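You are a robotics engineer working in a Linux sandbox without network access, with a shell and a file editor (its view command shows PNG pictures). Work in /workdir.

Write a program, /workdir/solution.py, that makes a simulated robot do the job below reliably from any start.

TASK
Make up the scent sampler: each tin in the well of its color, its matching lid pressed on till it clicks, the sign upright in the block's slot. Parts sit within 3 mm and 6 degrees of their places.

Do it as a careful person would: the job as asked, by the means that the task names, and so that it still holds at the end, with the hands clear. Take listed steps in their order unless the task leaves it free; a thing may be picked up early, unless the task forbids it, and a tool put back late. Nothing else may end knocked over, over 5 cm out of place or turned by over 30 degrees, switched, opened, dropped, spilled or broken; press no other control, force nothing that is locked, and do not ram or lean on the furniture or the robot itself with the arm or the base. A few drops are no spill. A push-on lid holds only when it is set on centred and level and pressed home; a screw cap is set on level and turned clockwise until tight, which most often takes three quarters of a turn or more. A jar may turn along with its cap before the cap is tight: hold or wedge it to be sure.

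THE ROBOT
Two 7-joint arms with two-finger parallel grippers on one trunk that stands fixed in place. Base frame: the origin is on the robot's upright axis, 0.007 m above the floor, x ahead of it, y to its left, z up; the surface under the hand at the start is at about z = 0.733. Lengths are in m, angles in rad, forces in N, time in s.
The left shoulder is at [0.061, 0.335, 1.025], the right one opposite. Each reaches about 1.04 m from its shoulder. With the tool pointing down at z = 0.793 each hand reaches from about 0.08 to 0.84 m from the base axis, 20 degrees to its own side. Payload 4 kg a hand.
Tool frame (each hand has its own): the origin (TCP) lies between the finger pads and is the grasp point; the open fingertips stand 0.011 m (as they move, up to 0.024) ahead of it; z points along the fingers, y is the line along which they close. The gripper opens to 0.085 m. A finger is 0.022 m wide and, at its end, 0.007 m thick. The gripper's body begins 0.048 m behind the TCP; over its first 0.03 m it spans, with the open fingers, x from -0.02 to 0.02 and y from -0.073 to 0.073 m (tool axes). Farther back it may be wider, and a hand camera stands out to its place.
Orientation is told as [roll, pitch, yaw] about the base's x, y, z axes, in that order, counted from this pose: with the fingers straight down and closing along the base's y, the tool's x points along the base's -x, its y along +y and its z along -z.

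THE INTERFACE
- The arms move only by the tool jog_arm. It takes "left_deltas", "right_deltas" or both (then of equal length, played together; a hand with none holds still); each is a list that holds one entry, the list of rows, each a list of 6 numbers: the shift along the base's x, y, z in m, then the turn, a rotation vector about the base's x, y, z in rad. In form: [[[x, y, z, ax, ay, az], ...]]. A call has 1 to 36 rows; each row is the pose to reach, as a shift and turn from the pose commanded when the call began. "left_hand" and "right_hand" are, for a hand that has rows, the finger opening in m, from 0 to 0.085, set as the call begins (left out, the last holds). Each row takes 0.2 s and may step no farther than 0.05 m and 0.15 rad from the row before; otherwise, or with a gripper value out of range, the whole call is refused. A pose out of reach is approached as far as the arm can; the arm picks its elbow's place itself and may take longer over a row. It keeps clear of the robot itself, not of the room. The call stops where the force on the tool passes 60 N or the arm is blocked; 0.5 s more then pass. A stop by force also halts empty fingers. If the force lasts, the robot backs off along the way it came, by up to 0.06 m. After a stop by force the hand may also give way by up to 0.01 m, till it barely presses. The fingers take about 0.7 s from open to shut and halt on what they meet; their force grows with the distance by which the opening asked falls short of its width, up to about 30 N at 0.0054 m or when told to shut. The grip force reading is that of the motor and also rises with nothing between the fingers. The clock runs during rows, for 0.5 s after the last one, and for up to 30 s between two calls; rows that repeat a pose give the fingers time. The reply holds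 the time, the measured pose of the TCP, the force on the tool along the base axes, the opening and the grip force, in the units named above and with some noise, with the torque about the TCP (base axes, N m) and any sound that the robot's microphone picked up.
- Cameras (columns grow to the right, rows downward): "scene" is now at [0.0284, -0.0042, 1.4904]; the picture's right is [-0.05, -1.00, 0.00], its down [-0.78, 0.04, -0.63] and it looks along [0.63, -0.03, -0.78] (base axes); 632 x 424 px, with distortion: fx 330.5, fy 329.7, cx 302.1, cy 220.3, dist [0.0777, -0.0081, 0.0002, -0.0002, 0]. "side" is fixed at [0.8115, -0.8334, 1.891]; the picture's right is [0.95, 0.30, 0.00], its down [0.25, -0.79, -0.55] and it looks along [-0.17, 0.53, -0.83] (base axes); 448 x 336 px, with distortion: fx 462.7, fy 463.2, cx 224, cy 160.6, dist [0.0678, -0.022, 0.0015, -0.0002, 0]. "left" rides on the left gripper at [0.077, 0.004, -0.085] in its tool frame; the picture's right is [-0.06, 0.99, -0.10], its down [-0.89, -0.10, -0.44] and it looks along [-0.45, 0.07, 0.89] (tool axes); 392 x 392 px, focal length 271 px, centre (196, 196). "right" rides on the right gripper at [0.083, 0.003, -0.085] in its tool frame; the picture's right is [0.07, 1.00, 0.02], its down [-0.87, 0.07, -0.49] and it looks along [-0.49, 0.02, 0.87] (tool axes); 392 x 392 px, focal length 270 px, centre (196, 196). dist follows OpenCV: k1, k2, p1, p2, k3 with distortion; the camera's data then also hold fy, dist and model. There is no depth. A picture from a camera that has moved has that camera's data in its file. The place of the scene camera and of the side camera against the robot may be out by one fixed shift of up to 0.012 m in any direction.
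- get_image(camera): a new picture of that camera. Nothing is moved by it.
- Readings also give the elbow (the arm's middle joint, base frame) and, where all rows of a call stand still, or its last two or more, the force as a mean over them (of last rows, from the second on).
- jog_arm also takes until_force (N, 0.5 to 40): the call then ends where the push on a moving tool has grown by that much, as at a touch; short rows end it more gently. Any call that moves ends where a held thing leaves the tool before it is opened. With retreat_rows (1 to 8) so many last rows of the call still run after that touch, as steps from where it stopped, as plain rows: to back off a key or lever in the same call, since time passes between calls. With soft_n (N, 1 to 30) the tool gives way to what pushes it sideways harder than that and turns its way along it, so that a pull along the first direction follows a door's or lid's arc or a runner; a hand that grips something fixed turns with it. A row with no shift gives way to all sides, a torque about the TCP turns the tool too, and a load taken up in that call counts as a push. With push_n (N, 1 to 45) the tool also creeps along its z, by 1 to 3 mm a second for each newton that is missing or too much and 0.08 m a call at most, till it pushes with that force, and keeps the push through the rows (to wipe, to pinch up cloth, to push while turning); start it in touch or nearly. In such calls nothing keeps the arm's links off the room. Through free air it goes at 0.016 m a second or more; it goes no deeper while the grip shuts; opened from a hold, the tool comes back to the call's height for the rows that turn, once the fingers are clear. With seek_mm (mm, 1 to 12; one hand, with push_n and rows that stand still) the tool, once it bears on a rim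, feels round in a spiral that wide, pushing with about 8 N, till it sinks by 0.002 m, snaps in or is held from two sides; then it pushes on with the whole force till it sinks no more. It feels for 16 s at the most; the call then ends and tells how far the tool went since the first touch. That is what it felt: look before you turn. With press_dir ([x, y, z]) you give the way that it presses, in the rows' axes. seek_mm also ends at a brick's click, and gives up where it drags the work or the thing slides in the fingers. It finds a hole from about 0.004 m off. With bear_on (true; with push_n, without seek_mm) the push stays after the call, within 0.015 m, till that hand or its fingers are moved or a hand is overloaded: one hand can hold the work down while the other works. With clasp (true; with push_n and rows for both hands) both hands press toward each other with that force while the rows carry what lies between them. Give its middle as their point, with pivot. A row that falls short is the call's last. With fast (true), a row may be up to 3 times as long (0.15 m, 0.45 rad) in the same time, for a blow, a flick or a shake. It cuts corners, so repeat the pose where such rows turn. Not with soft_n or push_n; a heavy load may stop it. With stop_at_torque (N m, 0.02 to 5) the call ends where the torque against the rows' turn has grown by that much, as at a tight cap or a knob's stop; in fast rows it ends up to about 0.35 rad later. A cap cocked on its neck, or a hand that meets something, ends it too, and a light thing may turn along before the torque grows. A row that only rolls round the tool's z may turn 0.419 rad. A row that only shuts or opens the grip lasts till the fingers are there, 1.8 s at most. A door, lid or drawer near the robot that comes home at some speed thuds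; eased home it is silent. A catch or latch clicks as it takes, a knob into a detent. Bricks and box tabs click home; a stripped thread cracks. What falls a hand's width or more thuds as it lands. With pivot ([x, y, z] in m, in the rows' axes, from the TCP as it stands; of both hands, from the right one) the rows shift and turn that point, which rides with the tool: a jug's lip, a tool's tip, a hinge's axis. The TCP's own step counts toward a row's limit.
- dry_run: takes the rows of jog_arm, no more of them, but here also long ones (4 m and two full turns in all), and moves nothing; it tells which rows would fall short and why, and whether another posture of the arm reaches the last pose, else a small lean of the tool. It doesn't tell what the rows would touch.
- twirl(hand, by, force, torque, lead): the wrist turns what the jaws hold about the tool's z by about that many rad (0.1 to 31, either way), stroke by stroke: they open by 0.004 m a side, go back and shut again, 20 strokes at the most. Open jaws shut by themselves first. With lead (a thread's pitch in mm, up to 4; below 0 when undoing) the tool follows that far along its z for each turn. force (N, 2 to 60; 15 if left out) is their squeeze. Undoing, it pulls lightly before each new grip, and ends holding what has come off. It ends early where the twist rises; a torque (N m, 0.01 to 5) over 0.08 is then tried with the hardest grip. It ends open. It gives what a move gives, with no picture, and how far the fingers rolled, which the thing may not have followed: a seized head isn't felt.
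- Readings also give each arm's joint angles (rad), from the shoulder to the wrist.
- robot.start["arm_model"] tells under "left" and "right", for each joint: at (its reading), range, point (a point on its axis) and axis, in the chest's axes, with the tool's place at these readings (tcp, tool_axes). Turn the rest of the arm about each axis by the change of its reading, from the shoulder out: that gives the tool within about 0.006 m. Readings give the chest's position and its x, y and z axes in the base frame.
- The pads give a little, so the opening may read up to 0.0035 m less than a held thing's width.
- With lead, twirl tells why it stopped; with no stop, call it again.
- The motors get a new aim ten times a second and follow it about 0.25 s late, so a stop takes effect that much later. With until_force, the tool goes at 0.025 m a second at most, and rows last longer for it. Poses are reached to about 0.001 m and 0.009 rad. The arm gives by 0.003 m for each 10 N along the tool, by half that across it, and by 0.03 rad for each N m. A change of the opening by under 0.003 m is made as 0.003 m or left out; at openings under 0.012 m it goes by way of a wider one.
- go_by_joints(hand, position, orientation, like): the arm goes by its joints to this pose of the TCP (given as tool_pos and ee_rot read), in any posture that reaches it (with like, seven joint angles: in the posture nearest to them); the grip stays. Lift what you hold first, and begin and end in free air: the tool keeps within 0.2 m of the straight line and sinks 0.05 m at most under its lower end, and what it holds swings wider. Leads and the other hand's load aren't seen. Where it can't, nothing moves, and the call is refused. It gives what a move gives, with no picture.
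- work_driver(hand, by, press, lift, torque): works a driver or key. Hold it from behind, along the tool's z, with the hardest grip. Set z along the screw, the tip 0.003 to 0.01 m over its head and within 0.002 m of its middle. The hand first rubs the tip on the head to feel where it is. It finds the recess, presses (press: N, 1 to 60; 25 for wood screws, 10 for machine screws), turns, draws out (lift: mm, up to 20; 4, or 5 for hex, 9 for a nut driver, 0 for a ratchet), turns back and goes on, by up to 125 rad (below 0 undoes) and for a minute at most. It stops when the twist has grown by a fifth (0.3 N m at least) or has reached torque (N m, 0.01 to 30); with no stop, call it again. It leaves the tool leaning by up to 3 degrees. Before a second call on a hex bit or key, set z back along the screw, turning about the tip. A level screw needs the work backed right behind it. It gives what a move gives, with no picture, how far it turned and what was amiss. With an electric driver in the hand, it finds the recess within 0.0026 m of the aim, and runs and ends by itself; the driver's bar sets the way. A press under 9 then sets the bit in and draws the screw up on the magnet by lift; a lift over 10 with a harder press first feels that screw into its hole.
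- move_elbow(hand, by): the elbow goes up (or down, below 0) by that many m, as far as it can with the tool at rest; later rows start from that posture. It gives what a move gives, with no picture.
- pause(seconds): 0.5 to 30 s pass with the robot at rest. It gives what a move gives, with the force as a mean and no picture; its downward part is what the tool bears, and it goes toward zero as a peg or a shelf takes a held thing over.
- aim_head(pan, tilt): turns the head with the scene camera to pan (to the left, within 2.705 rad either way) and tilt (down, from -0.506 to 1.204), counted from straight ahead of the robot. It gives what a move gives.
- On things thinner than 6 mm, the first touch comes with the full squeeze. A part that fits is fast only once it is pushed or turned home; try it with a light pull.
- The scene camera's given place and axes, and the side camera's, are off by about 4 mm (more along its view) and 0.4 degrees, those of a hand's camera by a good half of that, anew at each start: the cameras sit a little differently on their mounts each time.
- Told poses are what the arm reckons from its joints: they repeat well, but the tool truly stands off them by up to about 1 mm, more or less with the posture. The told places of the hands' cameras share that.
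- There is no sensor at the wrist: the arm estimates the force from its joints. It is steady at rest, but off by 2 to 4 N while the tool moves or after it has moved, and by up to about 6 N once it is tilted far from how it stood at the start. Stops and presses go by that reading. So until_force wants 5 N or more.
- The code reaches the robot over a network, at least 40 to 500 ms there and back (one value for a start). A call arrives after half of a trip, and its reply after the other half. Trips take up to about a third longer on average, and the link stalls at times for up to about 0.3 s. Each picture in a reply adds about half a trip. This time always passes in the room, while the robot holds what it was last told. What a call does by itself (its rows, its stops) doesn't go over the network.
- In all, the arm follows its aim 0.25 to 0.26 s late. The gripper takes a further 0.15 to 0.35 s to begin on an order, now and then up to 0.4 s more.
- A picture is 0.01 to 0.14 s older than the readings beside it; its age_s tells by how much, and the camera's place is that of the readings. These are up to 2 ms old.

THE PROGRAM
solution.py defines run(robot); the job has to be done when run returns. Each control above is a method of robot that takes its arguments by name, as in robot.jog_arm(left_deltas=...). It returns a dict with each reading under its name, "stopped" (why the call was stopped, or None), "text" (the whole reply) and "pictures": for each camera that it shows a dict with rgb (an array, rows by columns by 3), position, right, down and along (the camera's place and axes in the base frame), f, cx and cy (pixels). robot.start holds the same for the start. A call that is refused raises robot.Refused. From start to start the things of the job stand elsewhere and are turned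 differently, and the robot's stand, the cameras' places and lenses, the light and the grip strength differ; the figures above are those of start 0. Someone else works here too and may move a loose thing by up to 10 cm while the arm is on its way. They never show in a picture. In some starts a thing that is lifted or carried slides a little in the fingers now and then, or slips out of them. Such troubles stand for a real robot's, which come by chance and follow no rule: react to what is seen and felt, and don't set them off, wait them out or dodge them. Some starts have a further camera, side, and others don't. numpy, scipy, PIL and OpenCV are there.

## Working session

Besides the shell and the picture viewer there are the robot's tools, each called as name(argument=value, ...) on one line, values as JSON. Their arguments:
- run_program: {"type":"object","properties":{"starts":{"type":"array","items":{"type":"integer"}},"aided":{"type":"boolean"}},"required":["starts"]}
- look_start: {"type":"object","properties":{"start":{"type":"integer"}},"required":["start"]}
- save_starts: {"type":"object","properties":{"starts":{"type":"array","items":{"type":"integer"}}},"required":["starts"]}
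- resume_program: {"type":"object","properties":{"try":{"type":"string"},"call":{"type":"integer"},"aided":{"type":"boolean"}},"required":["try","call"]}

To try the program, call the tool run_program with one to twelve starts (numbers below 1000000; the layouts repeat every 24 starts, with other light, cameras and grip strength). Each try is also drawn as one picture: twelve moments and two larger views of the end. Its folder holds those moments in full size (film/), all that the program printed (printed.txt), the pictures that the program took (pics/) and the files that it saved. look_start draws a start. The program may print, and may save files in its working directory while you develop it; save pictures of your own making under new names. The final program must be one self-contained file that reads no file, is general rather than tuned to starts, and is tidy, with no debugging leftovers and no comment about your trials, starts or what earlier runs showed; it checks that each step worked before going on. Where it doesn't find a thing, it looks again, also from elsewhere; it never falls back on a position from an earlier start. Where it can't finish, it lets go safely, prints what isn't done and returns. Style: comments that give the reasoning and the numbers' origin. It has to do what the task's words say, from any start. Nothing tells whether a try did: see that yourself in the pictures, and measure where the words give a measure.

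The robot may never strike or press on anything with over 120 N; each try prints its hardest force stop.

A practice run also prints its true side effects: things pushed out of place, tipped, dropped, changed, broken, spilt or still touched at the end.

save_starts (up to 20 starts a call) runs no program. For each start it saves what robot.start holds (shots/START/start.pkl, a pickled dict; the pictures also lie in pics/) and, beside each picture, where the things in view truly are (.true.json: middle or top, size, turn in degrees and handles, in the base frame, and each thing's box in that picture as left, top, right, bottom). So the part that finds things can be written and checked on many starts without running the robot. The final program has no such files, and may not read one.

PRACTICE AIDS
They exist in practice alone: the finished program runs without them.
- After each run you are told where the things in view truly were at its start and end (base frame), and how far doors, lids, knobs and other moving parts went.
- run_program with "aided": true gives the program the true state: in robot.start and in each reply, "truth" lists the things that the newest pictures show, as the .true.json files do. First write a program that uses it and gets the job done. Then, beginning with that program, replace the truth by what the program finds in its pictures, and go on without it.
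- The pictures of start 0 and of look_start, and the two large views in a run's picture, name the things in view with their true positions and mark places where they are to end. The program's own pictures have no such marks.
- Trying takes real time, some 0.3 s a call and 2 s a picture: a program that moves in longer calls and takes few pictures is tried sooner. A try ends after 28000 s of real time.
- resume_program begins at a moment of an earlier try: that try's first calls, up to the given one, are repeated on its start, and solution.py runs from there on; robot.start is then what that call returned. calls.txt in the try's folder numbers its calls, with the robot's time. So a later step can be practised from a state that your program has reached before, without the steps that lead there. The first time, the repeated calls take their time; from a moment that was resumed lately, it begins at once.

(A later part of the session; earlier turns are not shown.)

```bash
cd /workdir && cat src/a_geom.py src/b_see.py
```

```text
"""Make up the scent sampler: tins into their wells, lids pressed on, the sign into the slot.

The head camera gives a rough plan of the table.  Every grasp and every placing is then measured
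from close by with the hand's camera, by fitting the outlines of a small model to the picture, and
is checked by the grip's width, by the depth at which the part comes to rest, by the lid's click
and by another look.  Lengths are in m, angles in rad, forces in N.
"""
import copy
from collections import Counter, namedtuple
from dataclasses import dataclass, field
from itertools import product

import cv2
import numpy as np
from scipy import ndimage
from scipy.spatial import cKDTree
from scipy.spatial.transform import Rotation

COLOURS = ("purple", "green", "yellow", "pink", "blue")

# The kit's proportions, measured from pictures.  All its parts share one scale, which is found anew.
BLOCK = np.array([0.344, 0.112, 0.026])
WELL_PITCH, WELL_Y, SLOT_Y = 0.066, -0.002, 0.043
LABEL_Y, LABEL = -0.0432, (0.0564, 0.0184)
RADIUS = {"tin": 0.0245, "lid": 0.0268}
HEIGHT = {"tin": 0.036, "lid": 0.0122, "sign": 0.085}
SINK = {"tin": 0.012, "lid": 0.0103, "sign": 0.012}  # how far each goes into or over its seat
TIN_BAND = 0.009  # the height of the bare metal below a tin's rim
TIN_RIM = 0.02365  # the radius at which the rim gleams
BEAD, BEAD_RISE = (0.0206, 0.0221), 0.0007  # the ring embossed on a lid: its radii and its height
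HOLLOW = {"tin": (0.0233, 0.036, 0.0295), "lid": (0.025, 0, 0.0105)}  # its radius, mouth and floor
SIGN = np.array([0.12, 0.003, HEIGHT["sign"]])
REST, REST_FLOOR = np.array([0.144, 0.05, 0.02]), 0.006  # the stand in which the sign waits
LEAFLET = np.array([0.42, 0.151, 0.265])  # width, how far its top leans back, height
PRINT = LEAFLET * [(-0.5, 0.07, 0.07), (0.5, 0.07, 0.07), (0.5, 1, 1), (-0.5, 1, 1)]  # its pictures

TABLE = 0.74  # a first guess at its height, good to a centimetre; a fingertip then feels for it
UP = np.array([0.0, 0.0, 1.0])


class Thing(namedtuple("Thing", "kind colour", defaults=[""])):
    def __str__(self):
        return f"the {self.colour} {self.kind}".replace("  ", " ")


THE_BLOCK, THE_SIGN, THE_REST, THE_LEAFLET = map(Thing, ("block", "sign", "rest", "leaflet"))


class Trouble(Exception):
    """A step did not work; the caller looks again and has another go."""


# ---------------------------------------------------------------------------------- geometry

def turn(roll=0.0, pitch=0.0, yaw=0.0):
    return Rotation.from_euler("xyz", [roll, pitch, yaw]).as_matrix()


def wrap(angle):
    return (angle + np.pi) % (2 * np.pi) - np.pi


def unit(v):
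    return v / np.maximum(np.linalg.norm(v, axis=-1, keepdims=True), 1e-12)


def ranked(scored):
    """Tuples that begin with a score, the highest first."""
    return sorted(scored, key=lambda item: -item[0])


@dataclass
class Pose:
    """A frame.  A part's has its origin in the middle of its underside and z up.  A hand's has
    its origin at the TCP, z toward the wrist, y along the jaws' travel and the camera at -x."""
    p: np.ndarray
    R: np.ndarray = field(default_factory=lambda: np.eye(3))

    def __call__(self, points):
        return np.asarray(points) @ self.R.T + self.p

    def __matmul__(self, other):
        return Pose(self(other.p), self.R @ other.R)

    def inverse(self):
        return Pose(-self.p @ self.R, self.R.T)

    def shifted(self, by):
        return Pose(self.p + by, self.R)

    def backed(self, by):
        return self.shifted(by * self.R[:, 2])

    def close_to(self, other):
        return np.allclose(self.p, other.p, atol=0.002) and np.allclose(self.R, other.R, atol=0.01)

    @property
    def angles(self):
        R = self.R
        return np.arctan2([R[2, 1], -R[2, 0], R[1, 0]], [R[2, 2], np.hypot(*R[2, 1:]), R[0, 0]])

    @property
    def yaw(self):
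        return np.arctan2(-self.R[0, 1], self.R[1, 1])

    @property
    def tilt(self):
        return np.arccos(np.clip(self.R[2, 2], -1, 1))


def ring(radius, z, n):
    a = np.arange(n) * 2 * np.pi / n
    return np.c_[radius * np.cos(a), radius * np.sin(a), np.full(n, z)]


def box_points(size, step=0.007):
    """Points over the top and sides of a box that stands on its frame's origin."""
    axes = [np.linspace(-s / 2, s / 2, int(np.ceil(s / step)) + 1) for s in size]
    grid = np.stack(np.meshgrid(*axes), -1).reshape(-1, 3)
    outside = (np.abs(grid[:, :2]) > size[:2] / 2 - 1e-6).any(1) | (grid[:, 2] > size[2] / 2 - 1e-6)
    return grid[outside] + UP * size[2] / 2


def part_points(kind, scale):
    """Points over a thing's surface, in its own frame, for judging clearances."""
    if kind in RADIUS:
        r, h = RADIUS[kind], HEIGHT[kind]
        return scale * np.vstack([ring(r, 0, 24), ring(r, h / 2, 24), ring(r, h, 24),
                                  ring(r / 2, h, 10)])
    if kind == "leaflet":
        x, t = np.meshgrid(np.linspace(-0.5, 0.5, 44), np.linspace(0, 1, 28))
        return scale * LEAFLET * np.c_[x.ravel(), t.ravel(), t.ravel()]
    return box_points(scale * {"block": BLOCK, "sign": SIGN, "rest": REST}[kind])


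def tip_reach(opening):
    """How far the fingertips stand beyond the TCP: the linkage swings them out as it shuts."""
    return np.interp(opening, [0, 0.015, 0.03, 0.045, 0.055, 0.07, 0.0853],
                     [0.0238, 0.024, 0.0234, 0.0216, 0.0198, 0.0162, 0.0106])


def hand_boxes(opening):
    """The hand as boxes (middle, half size) in its frame, a little generous above the pads."""
    tip, w = -tip_reach(opening), opening / 2
    spans = [(-0.038, 0.038, -0.075, 0.075, tip + 0.075, 0.13),  # knuckles and palm
             (-0.020, 0.020, -w - 0.04, w + 0.04, tip + 0.055, tip + 0.075),  # finger links
             (-0.048, 0.048, -0.048, 0.048, 0.12, 0.33),  # wrist
             (-0.085, 0.0, -0.05, 0.05, 0.125, 0.18),  # the wrist's sensor housing
             (-0.112, -0.03, -0.024, 0.024, 0.068, 0.125)]  # camera and bracket
    for side in (-1, 1):
        for half_x, thick, low, high in ((0.011, 0.008, 0, 0.014), (0.011, 0.014, 0.014, 0.036),
                                         (0.018, 0.03, 0.036, 0.055)):
            y = sorted((side * w, side * (w + thick)))
            spans.append((-half_x, half_x, y[0], y[1], tip + low, tip + high))
    spans = np.array(spans).reshape(-1, 3, 2)
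    return spans.mean(2), np.ptp(spans, axis=2) / 2


def clearance(pose, boxes, points):
    """The least distance between boxes that ride on a pose and a cloud of points."""
    if not len(points):
        return 1.0
    local = pose.inverse()(points)
    gap = np.maximum(np.abs(local[:, None] - boxes[0]) - boxes[1], 0)
    return np.sqrt((gap ** 2).sum(2).min())



def lowest(pose, boxes):
    return (pose(boxes[0])[:, 2] - boxes[1] @ np.abs(pose.R[2])).min()

# ------------------------------------------------------------------------------------ seeing

# Hue and its half range (degrees), least saturation and least chroma, once the table top is balanced
# to white.  Pink and yellow border on the wood's hue, and are told from it by being more vivid.
TINTS = {"purple": (266, 24, 0.2, 0.07), "green": (128, 45, 0.17, 0.05), "yellow": (53, 16, 0.33, 0.12),
         "pink": (337, 24, 0.17, 0.11), "blue": (212, 24, 0.25, 0.05), "wood": (13, 27, 0.15, 0)}


def ramp(value, middle, width):
    return np.clip(0.5 + (value - middle) / width, 0, 1)


def table_white(rgb):
    """The table's colour: the brighter half of the pixels that are nearly grey."""
    pixels = rgb[::2, ::2].reshape(-1, 3).astype(np.float32)
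    saturation = 1 - pixels.min(1) / np.maximum(pixels.max(1), 1)
    pale = pixels[(saturation <= max(0.33, np.percentile(saturation, 25)))]
    pale = pale[pale.sum(1) >= 0.5 * np.percentile(pale.sum(1), 95)]
    return np.median(pale[pale.sum(1) >= np.median(pale.sum(1))], axis=0)


def camera_pose(picture):
    axes = np.column_stack([picture["right"], picture["down"], picture["along"]])
    return Pose(np.array(picture["position"]), Rotation.from_matrix(axes).as_matrix())


class View:
    """A picture with its camera, and for each pixel how much it looks like each material."""

    def __init__(self, picture, camera, white):
        self.picture, self.camera = picture, camera
        self.rgb = picture["rgb"].astype(np.float32) / white
        hue, sat, value = cv2.split(cv2.cvtColor(cv2.GaussianBlur(self.rgb, (0, 0), 0.7),
                                                 cv2.COLOR_RGB2HSV))
        self.saturation, self.maps = sat, {}
        for name, (middle, half, least_sat, least_chroma) in TINTS.items():
            off = np.abs((hue - middle + 180) % 360 - 180)
            self.maps[name] = (ramp(-off, -half, 8) * ramp(sat, least_sat, 0.14)
                               * ramp(value * sat, least_chroma, 0.04))
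        self.maps["wood"] *= ramp(-value, -0.68, 0.15)
        self.maps["paint"] = np.max([self.maps[name] for name in COLOURS], axis=0)
        self.maps["dull"] = ramp(-value, -0.75, 0.15) * (1 - self.maps["paint"])  # wood, sheen and all
        self.maps["pale"] = ramp(-sat, -0.24, 0.12) * ramp(value, 0.36, 0.14)
        self.maps["dark"] = ramp(-value, -0.45, 0.3)
        self.hidden = np.zeros(value.shape, np.uint8)

    def project(self, points):
        """Pixel indices (column, row) of points in the base frame."""
        local, lens = self.camera.inverse()(points), self.picture
        xy = local[..., :2] / np.maximum(local[..., 2:], 0.01)
        if lens.get("dist") is not None:
            k1, k2, p1, p2, k3 = lens["dist"]
            x, y, r = xy[..., 0], xy[..., 1], np.minimum((xy ** 2).sum(-1), 4)
            gain = 1 + r * (k1 + r * (k2 + r * k3))
            xy = np.stack([x * gain + 2 * p1 * x * y + p2 * (r + 2 * x * x),
                           y * gain + 2 * p2 * x * y + p1 * (r + 2 * y * y)], -1)
        return xy * (lens["f"], lens.get("fy", lens["f"])) + (lens["cx"] - 0.5, lens["cy"] - 0.5)

    def point_at(self, pixel, height):
        """The point at a given height that shows at a pixel."""
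        lens = self.picture
        matrix = np.array([[lens["f"], 0, lens["cx"] - 0.5],
                           [0, lens.get("fy", lens["f"]), lens["cy"] - 0.5], [0, 0, 1]])
        xy = cv2.undistortPoints(np.array([[pixel]], float), matrix, np.array(lens.get("dist", [0.0] * 5)))
        ray = self.camera.R @ np.r_[xy.ravel(), 1]
        return self.camera.p + ray * (height - self.camera.p[2]) / min(ray[2], -0.01)

    def in_front(self, corners):
        """The corners of that part of a convex body which lies in front of the lens."""
        depth = self.camera.inverse()(corners)[:, 2] - 0.03
        cuts = [a + (b - a) * da / (da - db)
                for a, da in zip(corners[depth > 0], depth[depth > 0])
                for b, db in zip(corners[depth <= 0], depth[depth <= 0])]
        return np.vstack([corners[depth > 0], *cuts])

    def sample(self, image, pixels, beyond=0.0):
        image = self.maps[image] if isinstance(image, str) else image
        return ndimage.map_coordinates(image, [pixels[..., 1], pixels[..., 0]], order=1,
                                       cval=beyond, output=np.float32)

    def sees(self, pixels):
        return self.sample(self.hidden, pixels, beyond=1) == 0

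    def cover(self, corners, grow=0):
        """The mask of the pixels that a convex body covers."""
        mask, corners = np.zeros_like(self.hidden), self.in_front(corners)
        if len(corners):
            hull = cv2.convexHull(np.round(self.project(corners) * 16).astype(np.int32))
            cv2.fillConvexPoly(mask, hull, 1, shift=4)
        return cv2.dilate(mask, np.ones((2 * grow + 1,) * 2, np.uint8))

    def hide(self, corners, grow=2):
        self.hidden = self.hidden | self.cover(corners, grow)

    def copy(self):
        """The same view, in which more can be hidden without that touching this one."""
        return copy.copy(self)


def box(size, foot=(0, 0, 0)):
    """The corners of a box, given the middle of its underside."""
    return np.array([(x, y, z) for x in (-0.5, 0.5) for y in (-0.5, 0.5) for z in (0, 1)]) * size + foot


def drum(radius, low, high):
    return np.vstack([ring(radius, low, 40), ring(radius, high, 40)])


def well(index):
    """The middle of a well's floor in the block's frame."""
    return np.array([(index - 2) * WELL_PITCH, WELL_Y, BLOCK[2] - SINK["tin"]])


def label(index):
    return np.array([(index - 2) * WELL_PITCH, LABEL_Y, BLOCK[2]])


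def body(kind):
    """The corners of a thing's convex hull."""
    if kind in RADIUS:
        return drum(RADIUS[kind], 0, HEIGHT[kind])
    if kind == "leaflet":
        return LEAFLET * [(-0.5, 0, 0), (0.5, 0, 0), (0.5, 1, 1), (-0.5, 1, 1)]
    return box({"block": BLOCK, "sign": SIGN, "rest": REST}[kind])


# What a thing looks like is a list of convex shapes, from front to back, each with the material
# inside and outside its outline (None: anything but the other one).  Some outlines need no material:
# a "gleam" or a "groove" is a thin bright or dark line, "light" is brighter than its background,
# and an "edge" is any change.
REST_SHAPES = [(body("rest"), "wood", "pale")]
LEAFLET_SHAPES = [(body("leaflet"), "pale", None)]
BEAD_SHAPES = [(ring(radius, HEIGHT["lid"] + BEAD_RISE, 40), "groove", None) for radius in BEAD]
SIGN_TOP = [(box(SIGN * (1, 1, 0), SIGN * UP), "light", None)]
SIGN_END = [(box((0.001, SIGN[1], 0), (0.0005 - SIGN[0] / 2, 0, SIGN[2])), "light", None)]


def block_shapes(colours):
    """Only its labels: the outer edges would be confused with their shadows."""
    return [(box((*LABEL, 0), label(i)), colour, None) for i, colour in enumerate(colours)]


def part_shapes(part):
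    """A tin or lid that is the right way up."""
    if part.kind == "tin":  # from above its glossy wall mirrors the table: only the top is crisp
        r, h = RADIUS["tin"], HEIGHT["tin"]
        return [(ring(HOLLOW["tin"][0], h, 40), part.colour, None), (ring(TIN_RIM, h, 40), "gleam", None),
                (ring(r, h - TIN_BAND, 40), None, part.colour)]
    return [*BEAD_SHAPES, (body("lid"), part.colour, None)]


def creases(kind, eye, paint="edge"):
    """All the lines at which two faces of a tin or lid meet, as seen from `eye` in its own frame."""
    r, h, (inner, mouth, floor) = RADIUS[kind], HEIGHT[kind], HOLLOW[kind]
    near, shapes = h * (eye[2] > h / 2), []
    if near == mouth and abs(unit(eye - UP * near)[2]) > 0.4:  # what shows of the floor through the mouth
        edge = ring(inner, floor, 40)
        edge += (eye - edge) * (mouth - floor) / (eye[2] - floor)
        edge[:, :2] *= np.minimum(inner / np.hypot(*edge.T[:2]), 1)[:, None]
        shapes.append((edge, "edge", None))
    elif kind == "lid" and near:
        shapes += BEAD_SHAPES
    shapes.append((ring(inner if near == mouth else r, near, 40), "edge", None))
    if kind == "tin":
        shapes.append((drum(r, h - TIN_BAND, near), "edge" if near else paint, None))
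    return [*shapes, (body(kind), "edge" if kind == "tin" and not near else paint, None)]


def pad_shapes(opening):
    """The finger pads: 22 by 37.5 by 6.3 mm, the corners at the tip rounded by 4 mm."""
    a = np.linspace(0, np.pi / 2, 5)
    x, z = np.r_[0.007 + 0.004 * np.sin(a), 0.011], np.r_[0.004 - 0.004 * np.cos(a), 0.0375]
    face = np.c_[np.r_[x, -x], np.zeros(12), np.r_[z, z] - tip_reach(opening)]
    return [(np.vstack([face + (0, side * (opening / 2 + y), 0) for y in (0, 0.0063)]), "dark", None)
            for side in (-1, 1)]


def outline(view, corners, spacing=3.0):
    """Points along a convex body's outline, with the outward normals in the picture."""
    corners = view.in_front(corners)
    if not len(corners):
        return np.zeros((0, 3)), np.zeros((0, 2))
    pixels = view.project(corners)
    order = cv2.convexHull(pixels.astype(np.float32), returnPoints=False).ravel()
    order = np.r_[order, order[0]]
    sides = np.diff(pixels[order], axis=0)
    run = np.r_[0, np.cumsum(np.linalg.norm(sides, axis=1) + 1e-6)]
    at = (np.arange(n := max(int(run[-1] / spacing), 24)) + 0.5) * run[-1] / n
    i = np.searchsorted(run, at) - 1
    share = (at - run[i]) / (run[i + 1] - run[i])
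    depth = view.camera.inverse()(corners)[:, 2]  # even steps in the picture, not in space
    a, b = ((1 - share) / depth[order[i]])[:, None], (share / depth[order[i + 1]])[:, None]
    points = (corners[order[i]] * a + corners[order[i + 1]] * b) / (a + b)
    normals = unit(sides[i, ::-1] * (1, -1))
    away = ((view.project(points) - pixels[order[:-1]].mean(0)) * normals).sum(1)
    return points, normals * np.where(away < 0, -1, 1)[:, None]


def scan(view, pixels, normals, inside, outside, reach):
    """For every half pixel along each normal: how sharp an edge the picture has there, and how well
    the materials two pixels to either side agree with the model."""
    line = pixels[:, None] + np.arange(-reach - 2, reach + 2.01, 0.5)[:, None] * normals[:, None]
    rgb = np.stack([view.sample(view.rgb[..., c], line) for c in range(3)], -1)
    within = without = view.sees(line)
    shade = np.log(rgb.mean(2) + 0.1) * (-0.5 if inside == "groove" else 0.5)
    sharpness = np.linalg.norm(rgb[:, 5:-3] - rgb[:, 3:-5], axis=2)
    if inside in ("gleam", "groove"):
        sharpness = np.maximum(shade[:, 4:-4] - np.maximum(shade[:, :-8], shade[:, 8:]), 0)
    elif inside == "light":
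        sharpness = np.maximum((rgb[:, 3:-5] - rgb[:, 5:-3]).mean(2), 0)
    elif inside != "edge":
        like = view.sample(inside, line) if inside else 1 - view.sample(outside, line)
        within, without = within * like, without * (view.sample(outside, line) if outside else 1 - like)
    return sharpness, within[:, :-8] * without[:, 8:]


def scan_model(view, shapes, pose, scale, reach):
    """The outline points that are in sight (on the model), their normals and their scans, and how
    many points there are in all."""
    found, total, in_front = [], 0, np.zeros_like(view.hidden)
    for corners, inside, outside in shapes:
        points, normals = outline(view, pose(corners * scale))
        pixels = view.project(points)
        keep = view.sees(pixels) & (view.sample(in_front, pixels + 2 * normals) == 0)
        found.append((pose.inverse()(points[keep]) / scale, normals[keep],
                      *scan(view, pixels[keep], normals[keep], inside, outside, reach)))
        in_front |= view.cover(pose(corners * scale))
        total += len(points)
    return *map(np.vstack, zip(*found)), total


def best_edges(sharpness, match, reach):
    """Which scans cross an edge that stands out of the grain, and where, to a fraction of a pixel."""
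    steps, rows = np.arange(-reach, reach + 0.01, 0.5), np.arange(len(match))
    best = np.argmax(sharpness * match * np.exp(-0.5 * (steps / reach) ** 2), axis=1)
    near = np.clip(best[:, None] + np.arange(-2, 3), 0, len(steps) - 1)
    weight = sharpness[rows[:, None], near] ** 2 + 1e-9
    return ((match[rows, best] > 0.3) & (sharpness[rows, best] > 0.02),
            (steps[near] * weight).sum(1) / weight.sum(1))


def vote(sharpness, match, slopes, spread):
    """Of many random changes to the unknowns, the one that brings most of the outline onto edges."""
    changes = np.random.default_rng(0).normal(size=(4000, slopes.shape[1]))
    changes *= spread * np.linspace(0, 1.5, len(changes))[:, None] ** 0.5
    worth = ndimage.maximum_filter1d(match * sharpness / (sharpness + 0.04), 3)
    worth = np.pad(ndimage.gaussian_filter1d(worth, 2), ((0, 0), (1, 1)))
    at = np.clip(np.rint(2 * changes @ slopes.T).astype(int) + worth.shape[1] // 2, 0, worth.shape[1] - 1)
    return changes[np.argmax(worth[np.arange(len(worth)), at].mean(1) - 0.004 * (changes ** 2).sum(1))]


def nudge(change):
    return Pose(change[:3], turn(*change[3:6]))


def fit(view, shapes, pose, scale, doubt, reaches=(16, 6, 3, 2)):
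    """Move a model till its outlines lie on a picture's edges.  `doubt` is how far it may be out
    along and about its x, y and z, then in scale.  Each round scans `reach` pixels to either side:
    wide ones by vote, which stray edges can't mislead, narrow ones by least squares.
    Gives the pose, the scale and the share of the outline in sight that ends up on an edge."""
    axes = np.diag(np.array(doubt, float))[np.flatnonzero(doubt)]
    x, share = np.zeros(len(axes)), 0.0

    def changed(x):
        return pose @ nudge(x @ axes), scale * (1 + (x @ axes)[6])

    def places(x):
        at, size = changed(x)
        return (view.project(at(points * size)) * normals).sum(1)

    for reach in reaches:
        points, normals, sharpness, match, total = scan_model(view, shapes, *changed(x), reach)
        if len(points) <= min(total / 8, 50):
            return pose, scale, 0.0
        slopes = np.column_stack([(places(x + 0.01 * e) - places(x)) / 0.01 for e in np.eye(len(x))])
        if reach > 3:
            x = x + vote(sharpness, match, slopes, reach / reaches[0])
            continue
        found, offsets = best_edges(sharpness, match, reach)
        step = np.zeros(len(x))
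        for _ in range(4):
            # Far edges count little.  Neighbouring points share their errors, so that each is
            # worth about as much as a measurement to one pixel.
            weighted = slopes.T * found / (1 + ((slopes @ step - offsets) / (0.3 * reach)) ** 2)
            step = np.linalg.solve(weighted @ slopes + np.eye(len(x)), weighted @ offsets - x)
        x, share = x + step, np.mean(found & (np.abs(slopes @ step - offsets) < 1.2))
    return *changed(x), share
```

```bash
cd /workdir && cat src/b_find.py src/c_hand.py
```

```text
# ----------------------------------------------------------------------------------- finding

def lattice(xs, ys, zs):
    return np.stack(np.meshgrid(xs, ys, zs), -1).reshape(-1, 3)


def around(point, reach, step):
    offsets = np.arange(-reach, reach + 1e-6, step)
    return point + lattice(offsets, offsets, 0)


def probes_of(kind, wells):
    """Groups of points on and beside a big thing, each with a material that must (True) or must
    not (False) show there.  They keep some 5 mm off the edges, so that a coarse search will do."""
    if kind == "block":  # sheen may take the brown out of its wood, so it is known by its colours
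        xs, top = np.arange(-2, 3) * WELL_PITCH, BLOCK[2]
        return [(lattice(xs, WELL_Y, top - 0.005), "paint", True),
                (lattice(np.arange(-2.5, 3) * WELL_PITCH, (-0.024, 0.02), top), "dull", True),
                (lattice(np.linspace(-0.16, 0.16, 8), (0.036, 0.049), top), "dull", True),
                *[(np.vstack([lattice((x - 0.01, x + 0.01), WELL_Y, top - 0.005),
                              lattice((x - 0.02, x + 0.02), LABEL_Y, top)]), colour, True)
                  for x, colour in zip(xs, wells)],
                *[(lattice(end * WELL_PITCH, (WELL_Y, LABEL_Y), top), "pale", True) for end in (-3, 3)],
                *[(lattice(xs, y, top / 2), "pale", True) for y in (-0.095, 0.095)]]
    if kind == "leaflet":  # its upper edges stand out against the room, and it has printed pictures
        xs, up = np.linspace(-0.47, 0.47, 8), np.array([0.75, 0.85, 0.95])
        groups = [(lattice(xs, 1.04, 0), "pale", False), (lattice(xs, 0.96, 0), "pale", True),
                  (lattice((-0.53, 0.53), up, 0), "pale", False),
                  (lattice((-0.48, 0.48), up, 0), "pale", True),
                  (lattice(xs, (0.05, 0.5), 0), "pale", True),
                  (lattice((-0.36, -0.27, -0.05, 0.05, 0.27, 0.36), (0.2, 0.63), 0), "pale", False)]
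        return [(LEAFLET * points[:, [0, 1, 1]], *looks) for points, *looks in groups]
    xs, top = np.linspace(-0.064, 0.064, 7), REST[2]  # the rest, seen from its -y side or from above
    return [(lattice(xs, -0.016, top), "wood", True), (lattice(xs, -0.022, top - 0.006), "wood", True),
            (lattice((-0.066, 0.066), (-0.01, 0.01), top), "wood", True),
            (lattice((-0.084, 0.084), (-0.016, 0, 0.016), top / 2), "wood", False),
            (lattice(xs, -0.034, 0), "wood", False), (lattice(xs, 0.036, top), "pale", True),
            (lattice(0.8 * xs, 0, (0.045, 0.075)), "pale", True)]


def likeness(view, probes, places, yaw, scale):
    """From 0 to 1, how well the picture agrees with a thing standing at each of these places."""
    total, alive = np.zeros(len(places)), np.arange(len(places))
    for n, (points, material, wanted) in enumerate(probes, 1):
        pixels = view.project(places[alive, None] + scale * points @ turn(yaw=yaw).T)
        agrees = np.abs(view.sample(material, pixels) - (not wanted))
        total[alive] += np.where(view.sees(pixels), agrees, 0.5).mean(1)
        alive = alive[total[alive] > 0.5 * n]
    return total / len(probes)


def search(view, probes, places, scales):
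    """The score, pose and scale of a big thing's likeliest place, sought coarsely and then finely."""
    def best(places, yaws):
        scores = [(likeness(view, probes, places, yaw, s), yaw, s) for yaw in yaws for s in scales]
        return ranked((score.max(), Pose(places[score.argmax()], turn(yaw=yaw)), s) for score, yaw, s in scores)

    return ranked(best(around(pose.p, 0.015, 0.003), pose.yaw + np.radians(np.arange(-6, 7, 2)))[0]
                  for _, pose, _ in best(places, np.radians(np.arange(0, 360, 8)))[:4])[0]


def blobs(view, colour, gap):
    """Masks of the patches of one colour, each filled out to its convex hull.  Patches less than
    `gap` pixels apart, like a tin's mouth and wall, count as one; thin fringes don't count."""
    mask = ((view.maps[colour] > 0.4) & (view.hidden == 0)).astype(np.uint8)
    mask = cv2.morphologyEx(mask, cv2.MORPH_OPEN, cv2.getStructuringElement(cv2.MORPH_CROSS, (3, 3)))
    kernel = np.ones((gap, gap), np.uint8)
    labels = cv2.connectedComponents(cv2.dilate(mask, kernel))[1] * mask
    hulls = [cv2.convexHull(np.argwhere(labels == i)[:, ::-1])
             for i in np.unique(labels[cv2.erode(mask, kernel) > 0])]
    return [cv2.fillConvexPoly(np.zeros_like(mask), hull, 1) > 0 for hull in hulls]


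def overlap(view, blob, corners):
    """How much of a blob and a body's picture is common to both."""
    cover, seen = view.cover(corners) > 0, view.hidden == 0
    return (blob & cover & seen).sum() / ((blob | cover) & seen).sum()


def middle_height(kind, R):
    """How high the middle of a tin or lid is when it rests, turned by R, on a level floor."""
    return HEIGHT[kind] / 2 * abs(R[2, 2]) + RADIUS[kind] * np.hypot(R[0, 2], R[1, 2])


def pose_at(view, blob, kind, R, floor, scale):
    """Where a tin or lid that rests at height `floor` would show as this blob."""
    middle = view.point_at(np.argwhere(blob).mean(0)[::-1], floor + scale * middle_height(kind, R))
    return Pose(middle, R).backed(-scale * HEIGHT[kind] / 2)


def spot_parts(view, colour, kinds, table, scale):
    """Rough poses of a colour's loose parts in the head camera's picture.  They are the blobs that
    have the right size and table all round; of two, the lid is the one without a pale band."""
    found = []
    for blob in blobs(view, colour, 5):
        poses = {kind: pose_at(view, blob, kind, np.eye(3), table, scale) for kind in RADIUS}
        fits = {kind: overlap(view, blob, poses[kind](scale * body(kind))) for kind in RADIUS}
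        rim = view.project(poses["lid"](ring(0.06, 0, 24)))
        on_table = np.where(view.sample(view.hidden, rim) > 0, 1, view.sample("pale", rim)).mean()
        saturation = view.saturation[ndimage.binary_erosion(blob, iterations=2)]
        evenness = np.percentile(saturation, 10) / np.percentile(saturation, 80)
        if np.linalg.norm(poses["lid"].p[:2]) < 1.15 and max(fits.values()) * on_table > 0.42:
            found.append((max(fits.values()) * on_table, fits["lid"] * evenness, poses))
    found = sorted(ranked(found)[:len(kinds)], key=lambda f: f[1])
    if len(found) == 1 and found[0][1] > 0.63:  # tins come to about 0.4, lids to about 0.8
        kinds = kinds[-1:]
    return {Thing(kind, colour): f[2][kind] for kind, f in zip(kinds, found)}


def fit_part(view, part, pose, scale, doubt):
    """Fit a tin or lid: the matched share, nil where its top has another colour, and the pose."""
    if pose.tilt > 0.5:
        shapes = creases(part.kind, pose.inverse()(view.camera.p) / scale, part.colour)
        pose, _, share = fit(view, shapes, pose, scale, doubt)
        return share, pose
    pose, _, share = fit(view, part_shapes(part), pose, scale, doubt)
    top = view.project(pose(scale * ring(0.012, HEIGHT[part.kind], 12)))
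    return share * (view.sample(part.colour, top).mean() > 0.4), pose


def evidence(view, kind, pose, scale):
    """How much of the picture's edges a tin or lid in this pose explains, in lengths of its outline.
    A crease with no edge under it counts against it, and creases that coincide count as one."""
    shapes = [shape for shape in creases(kind, pose.inverse()(view.camera.p) / scale) if shape[1] == "edge"]
    points, _, sharpness, _, _ = scan_model(view, shapes, pose, scale, 1)
    pixels, sharp = view.project(pose(scale * points)), sharpness.max(1)
    crowd = np.exp(-((pixels[:, None] - pixels) ** 2).sum(2) / 18).sum(1) / 2.5  # 1 along a lone line
    return ((sharp / (sharp + 0.1) - 0.4) / crowd).sum() / len(outline(view, pose(scale * body(kind)))[0])


def right_way_round(view, part, pose, scale):
    """Either way round, a tin or lid has much the same outline.  But a tin's band is bare, and a
    lid's top is even to a tenth in brightness, whereas its hollow side is shaded toward the wall."""
    eye = unit(pose.inverse()(view.camera.p))
    if part.kind == "tin":
        band = ring(RADIUS["tin"], HEIGHT["tin"] - TIN_BAND / 2, 36)
        band = band[unit(band[:, :2]) @ eye[:2] > 0.7]
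        return view.sample(part.colour, view.project(pose(scale * band))).sum() <= len(band) / 2
    pixels = view.project(pose([scale * ring(r, HEIGHT["lid"] * (eye[2] > 0), 36) for r in (0.017, 0.0235)]))
    inner, outer = np.log(view.sample(view.rgb.mean(2), pixels) + 0.1)[:, view.sees(pixels).all(0)]
    return (eye[2] < 0) == ((np.abs(inner - outer) > 0.16).sum() > 0.35 * max(len(inner), 24))


def fit_sign(view, pose, scale, along, across):
    """Seen from above, the sign is a bright strip on dark wood: its sides place it across, then its
    -x end places it along, if that is in sight.  None where there is no such strip."""
    pose, _, share = fit(view, SIGN_TOP, pose, scale, (0, across, 0, 0, 0, 0.01, 0), (30, 6, 3, 2))
    moved, _, end = fit(view, SIGN_END, pose, scale, (along, 0, 0, 0, 0, 0, 0))
    dbg("SIGN", share, end)
    return None if share < 0.55 else moved if end > 0.3 else pose


def guesses(view, part, tips, floors, scale):
    """Poses in which a tin or lid would show as one of the picture's patches of its colour: tipped by
    these degrees in any direction, and on that of these floors which suits the patch's size."""
    for blob, tip in product(blobs(view, part.colour, 13), np.radians(tips)):
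        for yaw in np.linspace(0, 2 * np.pi, 1 + int(15 * np.sin(tip)), endpoint=False):
            poses = [pose_at(view, blob, part.kind, turn(0, tip, yaw), floor, scale) for floor in floors]
            bare = TIN_BAND * (part.kind == "tin" and unit(poses[0].inverse()(view.camera.p))[2] < 0.5)
            coloured = scale * drum(RADIUS[part.kind], 0, HEIGHT[part.kind] - bare)
            common = [overlap(view, blob, pose(coloured)) for pose in poses]
            if max(common) > 0.45:
                yield poses[np.argmax(common)]


def locate_part(view, masked, part, likely, table, scale):
    """The pose of a tin or lid in a hand's picture, or None.  It is sought at the `likely` poses,
    then standing anywhere on the table, then in whatever way a fall may have left it; `masked` is
    the view without its look-alikes."""
    # A true fit matches some 0.7 of the outline, a false one 0.3; an empty well, taken for a tin, 0.4.
    least = {"tin": 0.47, "lid": 0.38}[part.kind]

    def fits(poses, doubt):
        for share, pose in (fit_part(view, part, pose, scale, doubt) for pose in poses):
            if (share > least and right_way_round(view, part, pose, scale)
                    and pose(scale * body(part.kind))[:, 2].min() > table - 0.004):
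                yield share, pose

    def weighed(found, handicap=0.0):
        return ranked((evidence(view, part.kind, pose, scale) - handicap, pose) for _, pose in found)

    level, found = (0.005, 0.005, 0, 0, 0, 0, 0), []
    for place in (pose.p for pose in likely if pose.tilt < 0.1):
        raised = place[2] > table + 0.006
        for share, pose in fits([Pose(place if raised else np.r_[place[:2], table])],
                                (0.005, 0.005, 0.002 * raised, 0, 0, 0, 0)):
            dbg("UNMOVED", share)
            if share > least + 0.06:
                return pose
            found.append((share, pose))
    found = ranked([*found, *fits(guesses(masked, part, [0], [table], scale), level)])
    dbg("MOVED", found[0][0] if found else 0)
    if found and found[0][0] > 0.55:
        return found[0][1]
    for tip, doubt in ((90, (0, 0.006, 0.006, 0.2, 0, 0, 0)), (180, level)):
        found += fits(guesses(masked, part, [tip], [table], scale), doubt)
    floors = table + scale * np.array([0, BLOCK[2], 0.045])  # the table, the block and the tins in it
    poses = [*guesses(masked, part, np.linspace(0, 180, 8), floors, scale), *likely]
    for _ in range(2):  # free to lean, a model fits more easily, and so bears a handicap
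        leaning = weighed(fits(poses, (0.004, 0.004, 0.004, 0.12, 0.12, 0, 0)), 0.05)
        poses = [pose for _, pose in leaning[:6]]
    found = ranked(weighed(found) + leaning)
    dbg("FALLEN", [(round(float(w), 2), int(np.degrees(q.tilt))) for w, q in found[:4]])
    return found[0][1] if found and found[0][0] > 0.1 else None


# ------------------------------------------------------------------------------------- hands

class Hand:
    """One arm with its camera.  It keeps the commanded pose, since jog_arm counts from that."""

    # Nearer than this to the shoulder's upright axis, the wrist would bring the upper arm upright,
    # where the arm can fold over into a posture from which it reaches little.
    NEAREST = 0.31

    def __init__(self, robot, side):
        self.robot, self.side, self.reply = robot, side, robot.start
        model = robot.start["arm_model"][side]
        joints = np.array(model["point"])
        self.shoulder = joints[1] + robot.start["chest position"]
        self.upper, self.fore = np.linalg.norm(joints[[3, 5]] - joints[[1, 3]], axis=1)
        self.length = np.linalg.norm(model["tcp"] - joints[5])
        self.span = self.upper + self.fore - 0.008  # with the elbow still bent by 0.3 rad
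        self.roll_sign = np.sign(model["axis"][6][2])
        self.bracket = self.pose.inverse() @ camera_pose(robot.start["pictures"][side])
        self.mount = self.white = None  # the camera's true place on the hand, and its colour cast
        self.clicked = False
        self.take_aim_from_readings(trust=10)

    def read(self, name):
        return self.reply[f"{self.side}_{name}"]

    @property
    def pose(self):
        return Pose(np.array(self.read("tool_pos")), turn(*self.read("ee_rot")))

    @property
    def width(self):
        return self.read("width")

    def take_aim_from_readings(self, trust):
        """`trust` is how many later readings this one is worth."""
        self.aim, self.trust = self.pose, trust
        guess = self.bearing(self.aim) + np.pi + self.roll_sign * self.read("joint angles")[6]
        self.yaw = guess + wrap(self.aim.angles[2] - guess)

    def wrist(self, pose):
        return pose.backed(self.length).p - self.shoulder

    def bearing(self, pose):
        return np.arctan2(*self.wrist(pose)[1::-1])

    def unwrapped(self, pose):
        """The last joint has its two ends where the camera faces the shoulder, that is where the
        yaw equals the arm's bearing.  Counting the yaw from there keeps every turn off the ends."""
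        bearing = self.bearing(pose)
        return bearing + (pose.angles[2] - bearing) % (2 * np.pi)

    def slack(self, pose):
        """How much reach is to spare at a pose, with the elbow up; below zero where the arm cannot
        take it.  Of the wrist's joints, 0.1 rad counts as 2 mm."""
        wrist = self.wrist(pose)
        span, out = np.linalg.norm(wrist), unit(wrist)
        cos = np.clip((span ** 2 + self.fore ** 2 - self.upper ** 2) / (2 * span * self.fore), -1, 1)
        elbow = (unit(UP - out * out[2]) * np.sqrt(1 - cos ** 2) - out * cos) @ pose.R
        bend = np.arccos(np.clip(elbow[2], -1, 1))  # straight it is singular; it stops at 2.04 rad
        roll = min(abs(np.arctan2(elbow[1], -elbow[0])), abs(wrap(pose.angles[2] - self.bearing(pose))))
        return min(self.span - span, np.hypot(*wrist[:2]) - self.NEAREST,
                   0.02 * min(roll - 0.55, bend - 0.25, 1.85 - bend))

    def within_reach(self, pose, tuck=0.0):
        """The pose, moved toward or from the shoulder as far as it must be and `tuck` farther in."""
        wrist = self.wrist(pose)
        out, far = np.hypot(*wrist[:2]), np.sqrt(self.span ** 2 - wrist[2] ** 2)
        return pose.shifted(unit(wrist * (1, 1, 0)) * (max(min(out, far) - tuck, self.NEAREST) - out))

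    def sweep(self, start, goal, step, yaws=None):
        """Poses along a move, within a row's limits of 0.05 m and 0.15 rad.  The wrist swings round
        the shoulder, and so stays within reach; a short or upright move comes out straight."""
        ends = [np.r_[np.hypot(*self.wrist(q)[:2]), self.bearing(q), q.p[2], q.angles[:2], yaw]
                for q, yaw in zip((start, goal), yaws or map(self.unwrapped, (start, goal)))]

        def poses(rows):
            for out, bearing, z, *angles in np.linspace(*ends, rows + 1):
                wrist = Pose(self.shoulder + turn(yaw=bearing)[:, 0] * out, turn(*angles))
                yield Pose(np.r_[wrist.backed(-self.length).p[:2], z], wrist.R)

        pace = 4 * np.linalg.norm(np.diff([q.p for q in poses(4)], axis=0), axis=1).max()
        return list(poses(int(np.ceil(max(pace / step, np.abs(ends[1] - ends[0])[3:].sum() / 0.14, 1)))))[1:]

    def move(self, goal, step=0.045, opening=None, touch=None):
        """Go to a pose, by `step` a row.  With `touch` (N) it ends early at that force, and then
        returns True."""
        start, goal_yaw = self.aim, self.unwrapped(goal)
        if np.allclose(goal.R, start.R, atol=0.05) and np.allclose(goal.p, start.p, atol=0.1):
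            goal_yaw = self.yaw + wrap(goal_yaw - self.yaw)
        poses = self.sweep(start, goal, step, (self.yaw, goal_yaw))
        options = {} if touch is None else {"until_force": touch}
        if opening is not None:
            options[self.side + "_hand"] = float(np.clip(opening, 0, 0.085))
        # A call has 36 rows at most, and a rotation vector has to stay under half a turn.
        per_call = 36 if abs(goal_yaw - self.yaw) < 2 else 21
        for first in range(0, len(poses), per_call):
            part = poses[first:first + per_call]
            rows = [np.r_[q.p - self.aim.p, Rotation.from_matrix(q.R @ self.aim.R.T).as_rotvec()]
                    for q in part]
            self.reply = self.robot.jog_arm(
                **{self.side + "_deltas": [np.array(rows).tolist()]}, **options)
            self.listen(self.reply)
            self.aim, self.yaw = part[-1], goal_yaw
            stopped = self.reply["stopped"] or ""
            if touch is not None and "as much as was asked" in stopped:
                # The robot leaves its aim on the line, as far along as the tool got.
                whole, made = start.inverse() @ goal, start.inverse()(self.pose.p)
                self.aim = start @ nudge(np.r_[whole.p, whole.angles] * (made @ whole.p) / (whole.p @ whole.p))
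                return True
            miss = self.aim.inverse() @ self.pose
            astray = np.linalg.norm(miss.p) > 0.0025
            if stopped or astray and "out of reach" in self.reply["text"]:
                self.take_aim_from_readings(trust=1)
                raise Trouble(f"the {self.side} arm {stopped or 'fell short'}")
            if astray:  # held far off its aim, the robot counts on from where the tool is
                self.trust = 0
            if touch is None:
                # Readings scatter round the commanded pose by a millimetre: their mean finds it.
                self.trust = min(self.trust + 1, 10)
                self.aim = self.aim @ nudge(np.r_[miss.p, miss.angles] / self.trust)
        return False

    def grip(self, opening):
        self.move(self.aim, opening=opening)

    def push(self, by, force, step=0.0015):
        """Go down slowly till the hand bears on something with that force; False if it doesn't."""
        return self.move(self.aim.shifted(-UP * by), step, touch=force)

    def listen(self, reply):
        self.clicked |= any(line.startswith("heard") and ("snap" in line or "click" in line)
                            for line in reply["text"].split("\n"))

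    def picture(self):
        reply = self.robot.get_image(camera=self.side)
        self.listen(reply)
        return reply["pictures"][self.side]

    def look(self):
        """A new view, and the hand's pose for it: the arm may have settled since the last move."""
        picture = self.picture()
        pose = camera_pose(picture) @ self.bracket.inverse()
        return View(picture, pose @ self.mount, self.white), pose

    def hide_fingers(self, view, pose):
        for middle, half in zip(*hand_boxes(self.width)):
            if middle[1]:
                view.hide(pose(box(2 * half, middle - UP * half[2])))
        return view

    def calibration(self):
        """The camera sits off its told place, most of all along its view.  The open pads, seen against
        the bare table, are where they are known to be, and so show where it truly is.  Gives how
        clearly they showed (one pad alone makes 0.5), that place and the table's colour."""
        picture, width, found = self.picture(), self.width, []
        white, tip = table_white(picture["rgb"]), -tip_reach(width)
        for mount in map(self.bracket.backed, np.linspace(-0.008, 0.008, 5)):
            view = View(picture, mount, white)
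            for side in (-1, 1):  # the linkage behind and above each pad is dark, too
                view.hide(box((0.024, 0.03, 0.05), (0, side * (width / 2 + 0.021), tip + 0.003)))
                view.hide(box((0.03, 0.04, 0.03), (0, side * (width / 2 + 0.015), tip + 0.034)))
            pads, _, share = fit(view, pad_shapes(width), Pose(np.zeros(3)), 1, (0.003, 0.003, 0.003, 0, 0, 0, 0))
            found.append((share - 10 * np.linalg.norm(pads.p), pads.inverse() @ mount, white))
        dbg("PADS", self.side, (self.bracket.p - max(found, key=lambda f: f[0])[1].p) * 1e3, max(f[0] for f in found))
        return max(found, key=lambda f: f[0])
```

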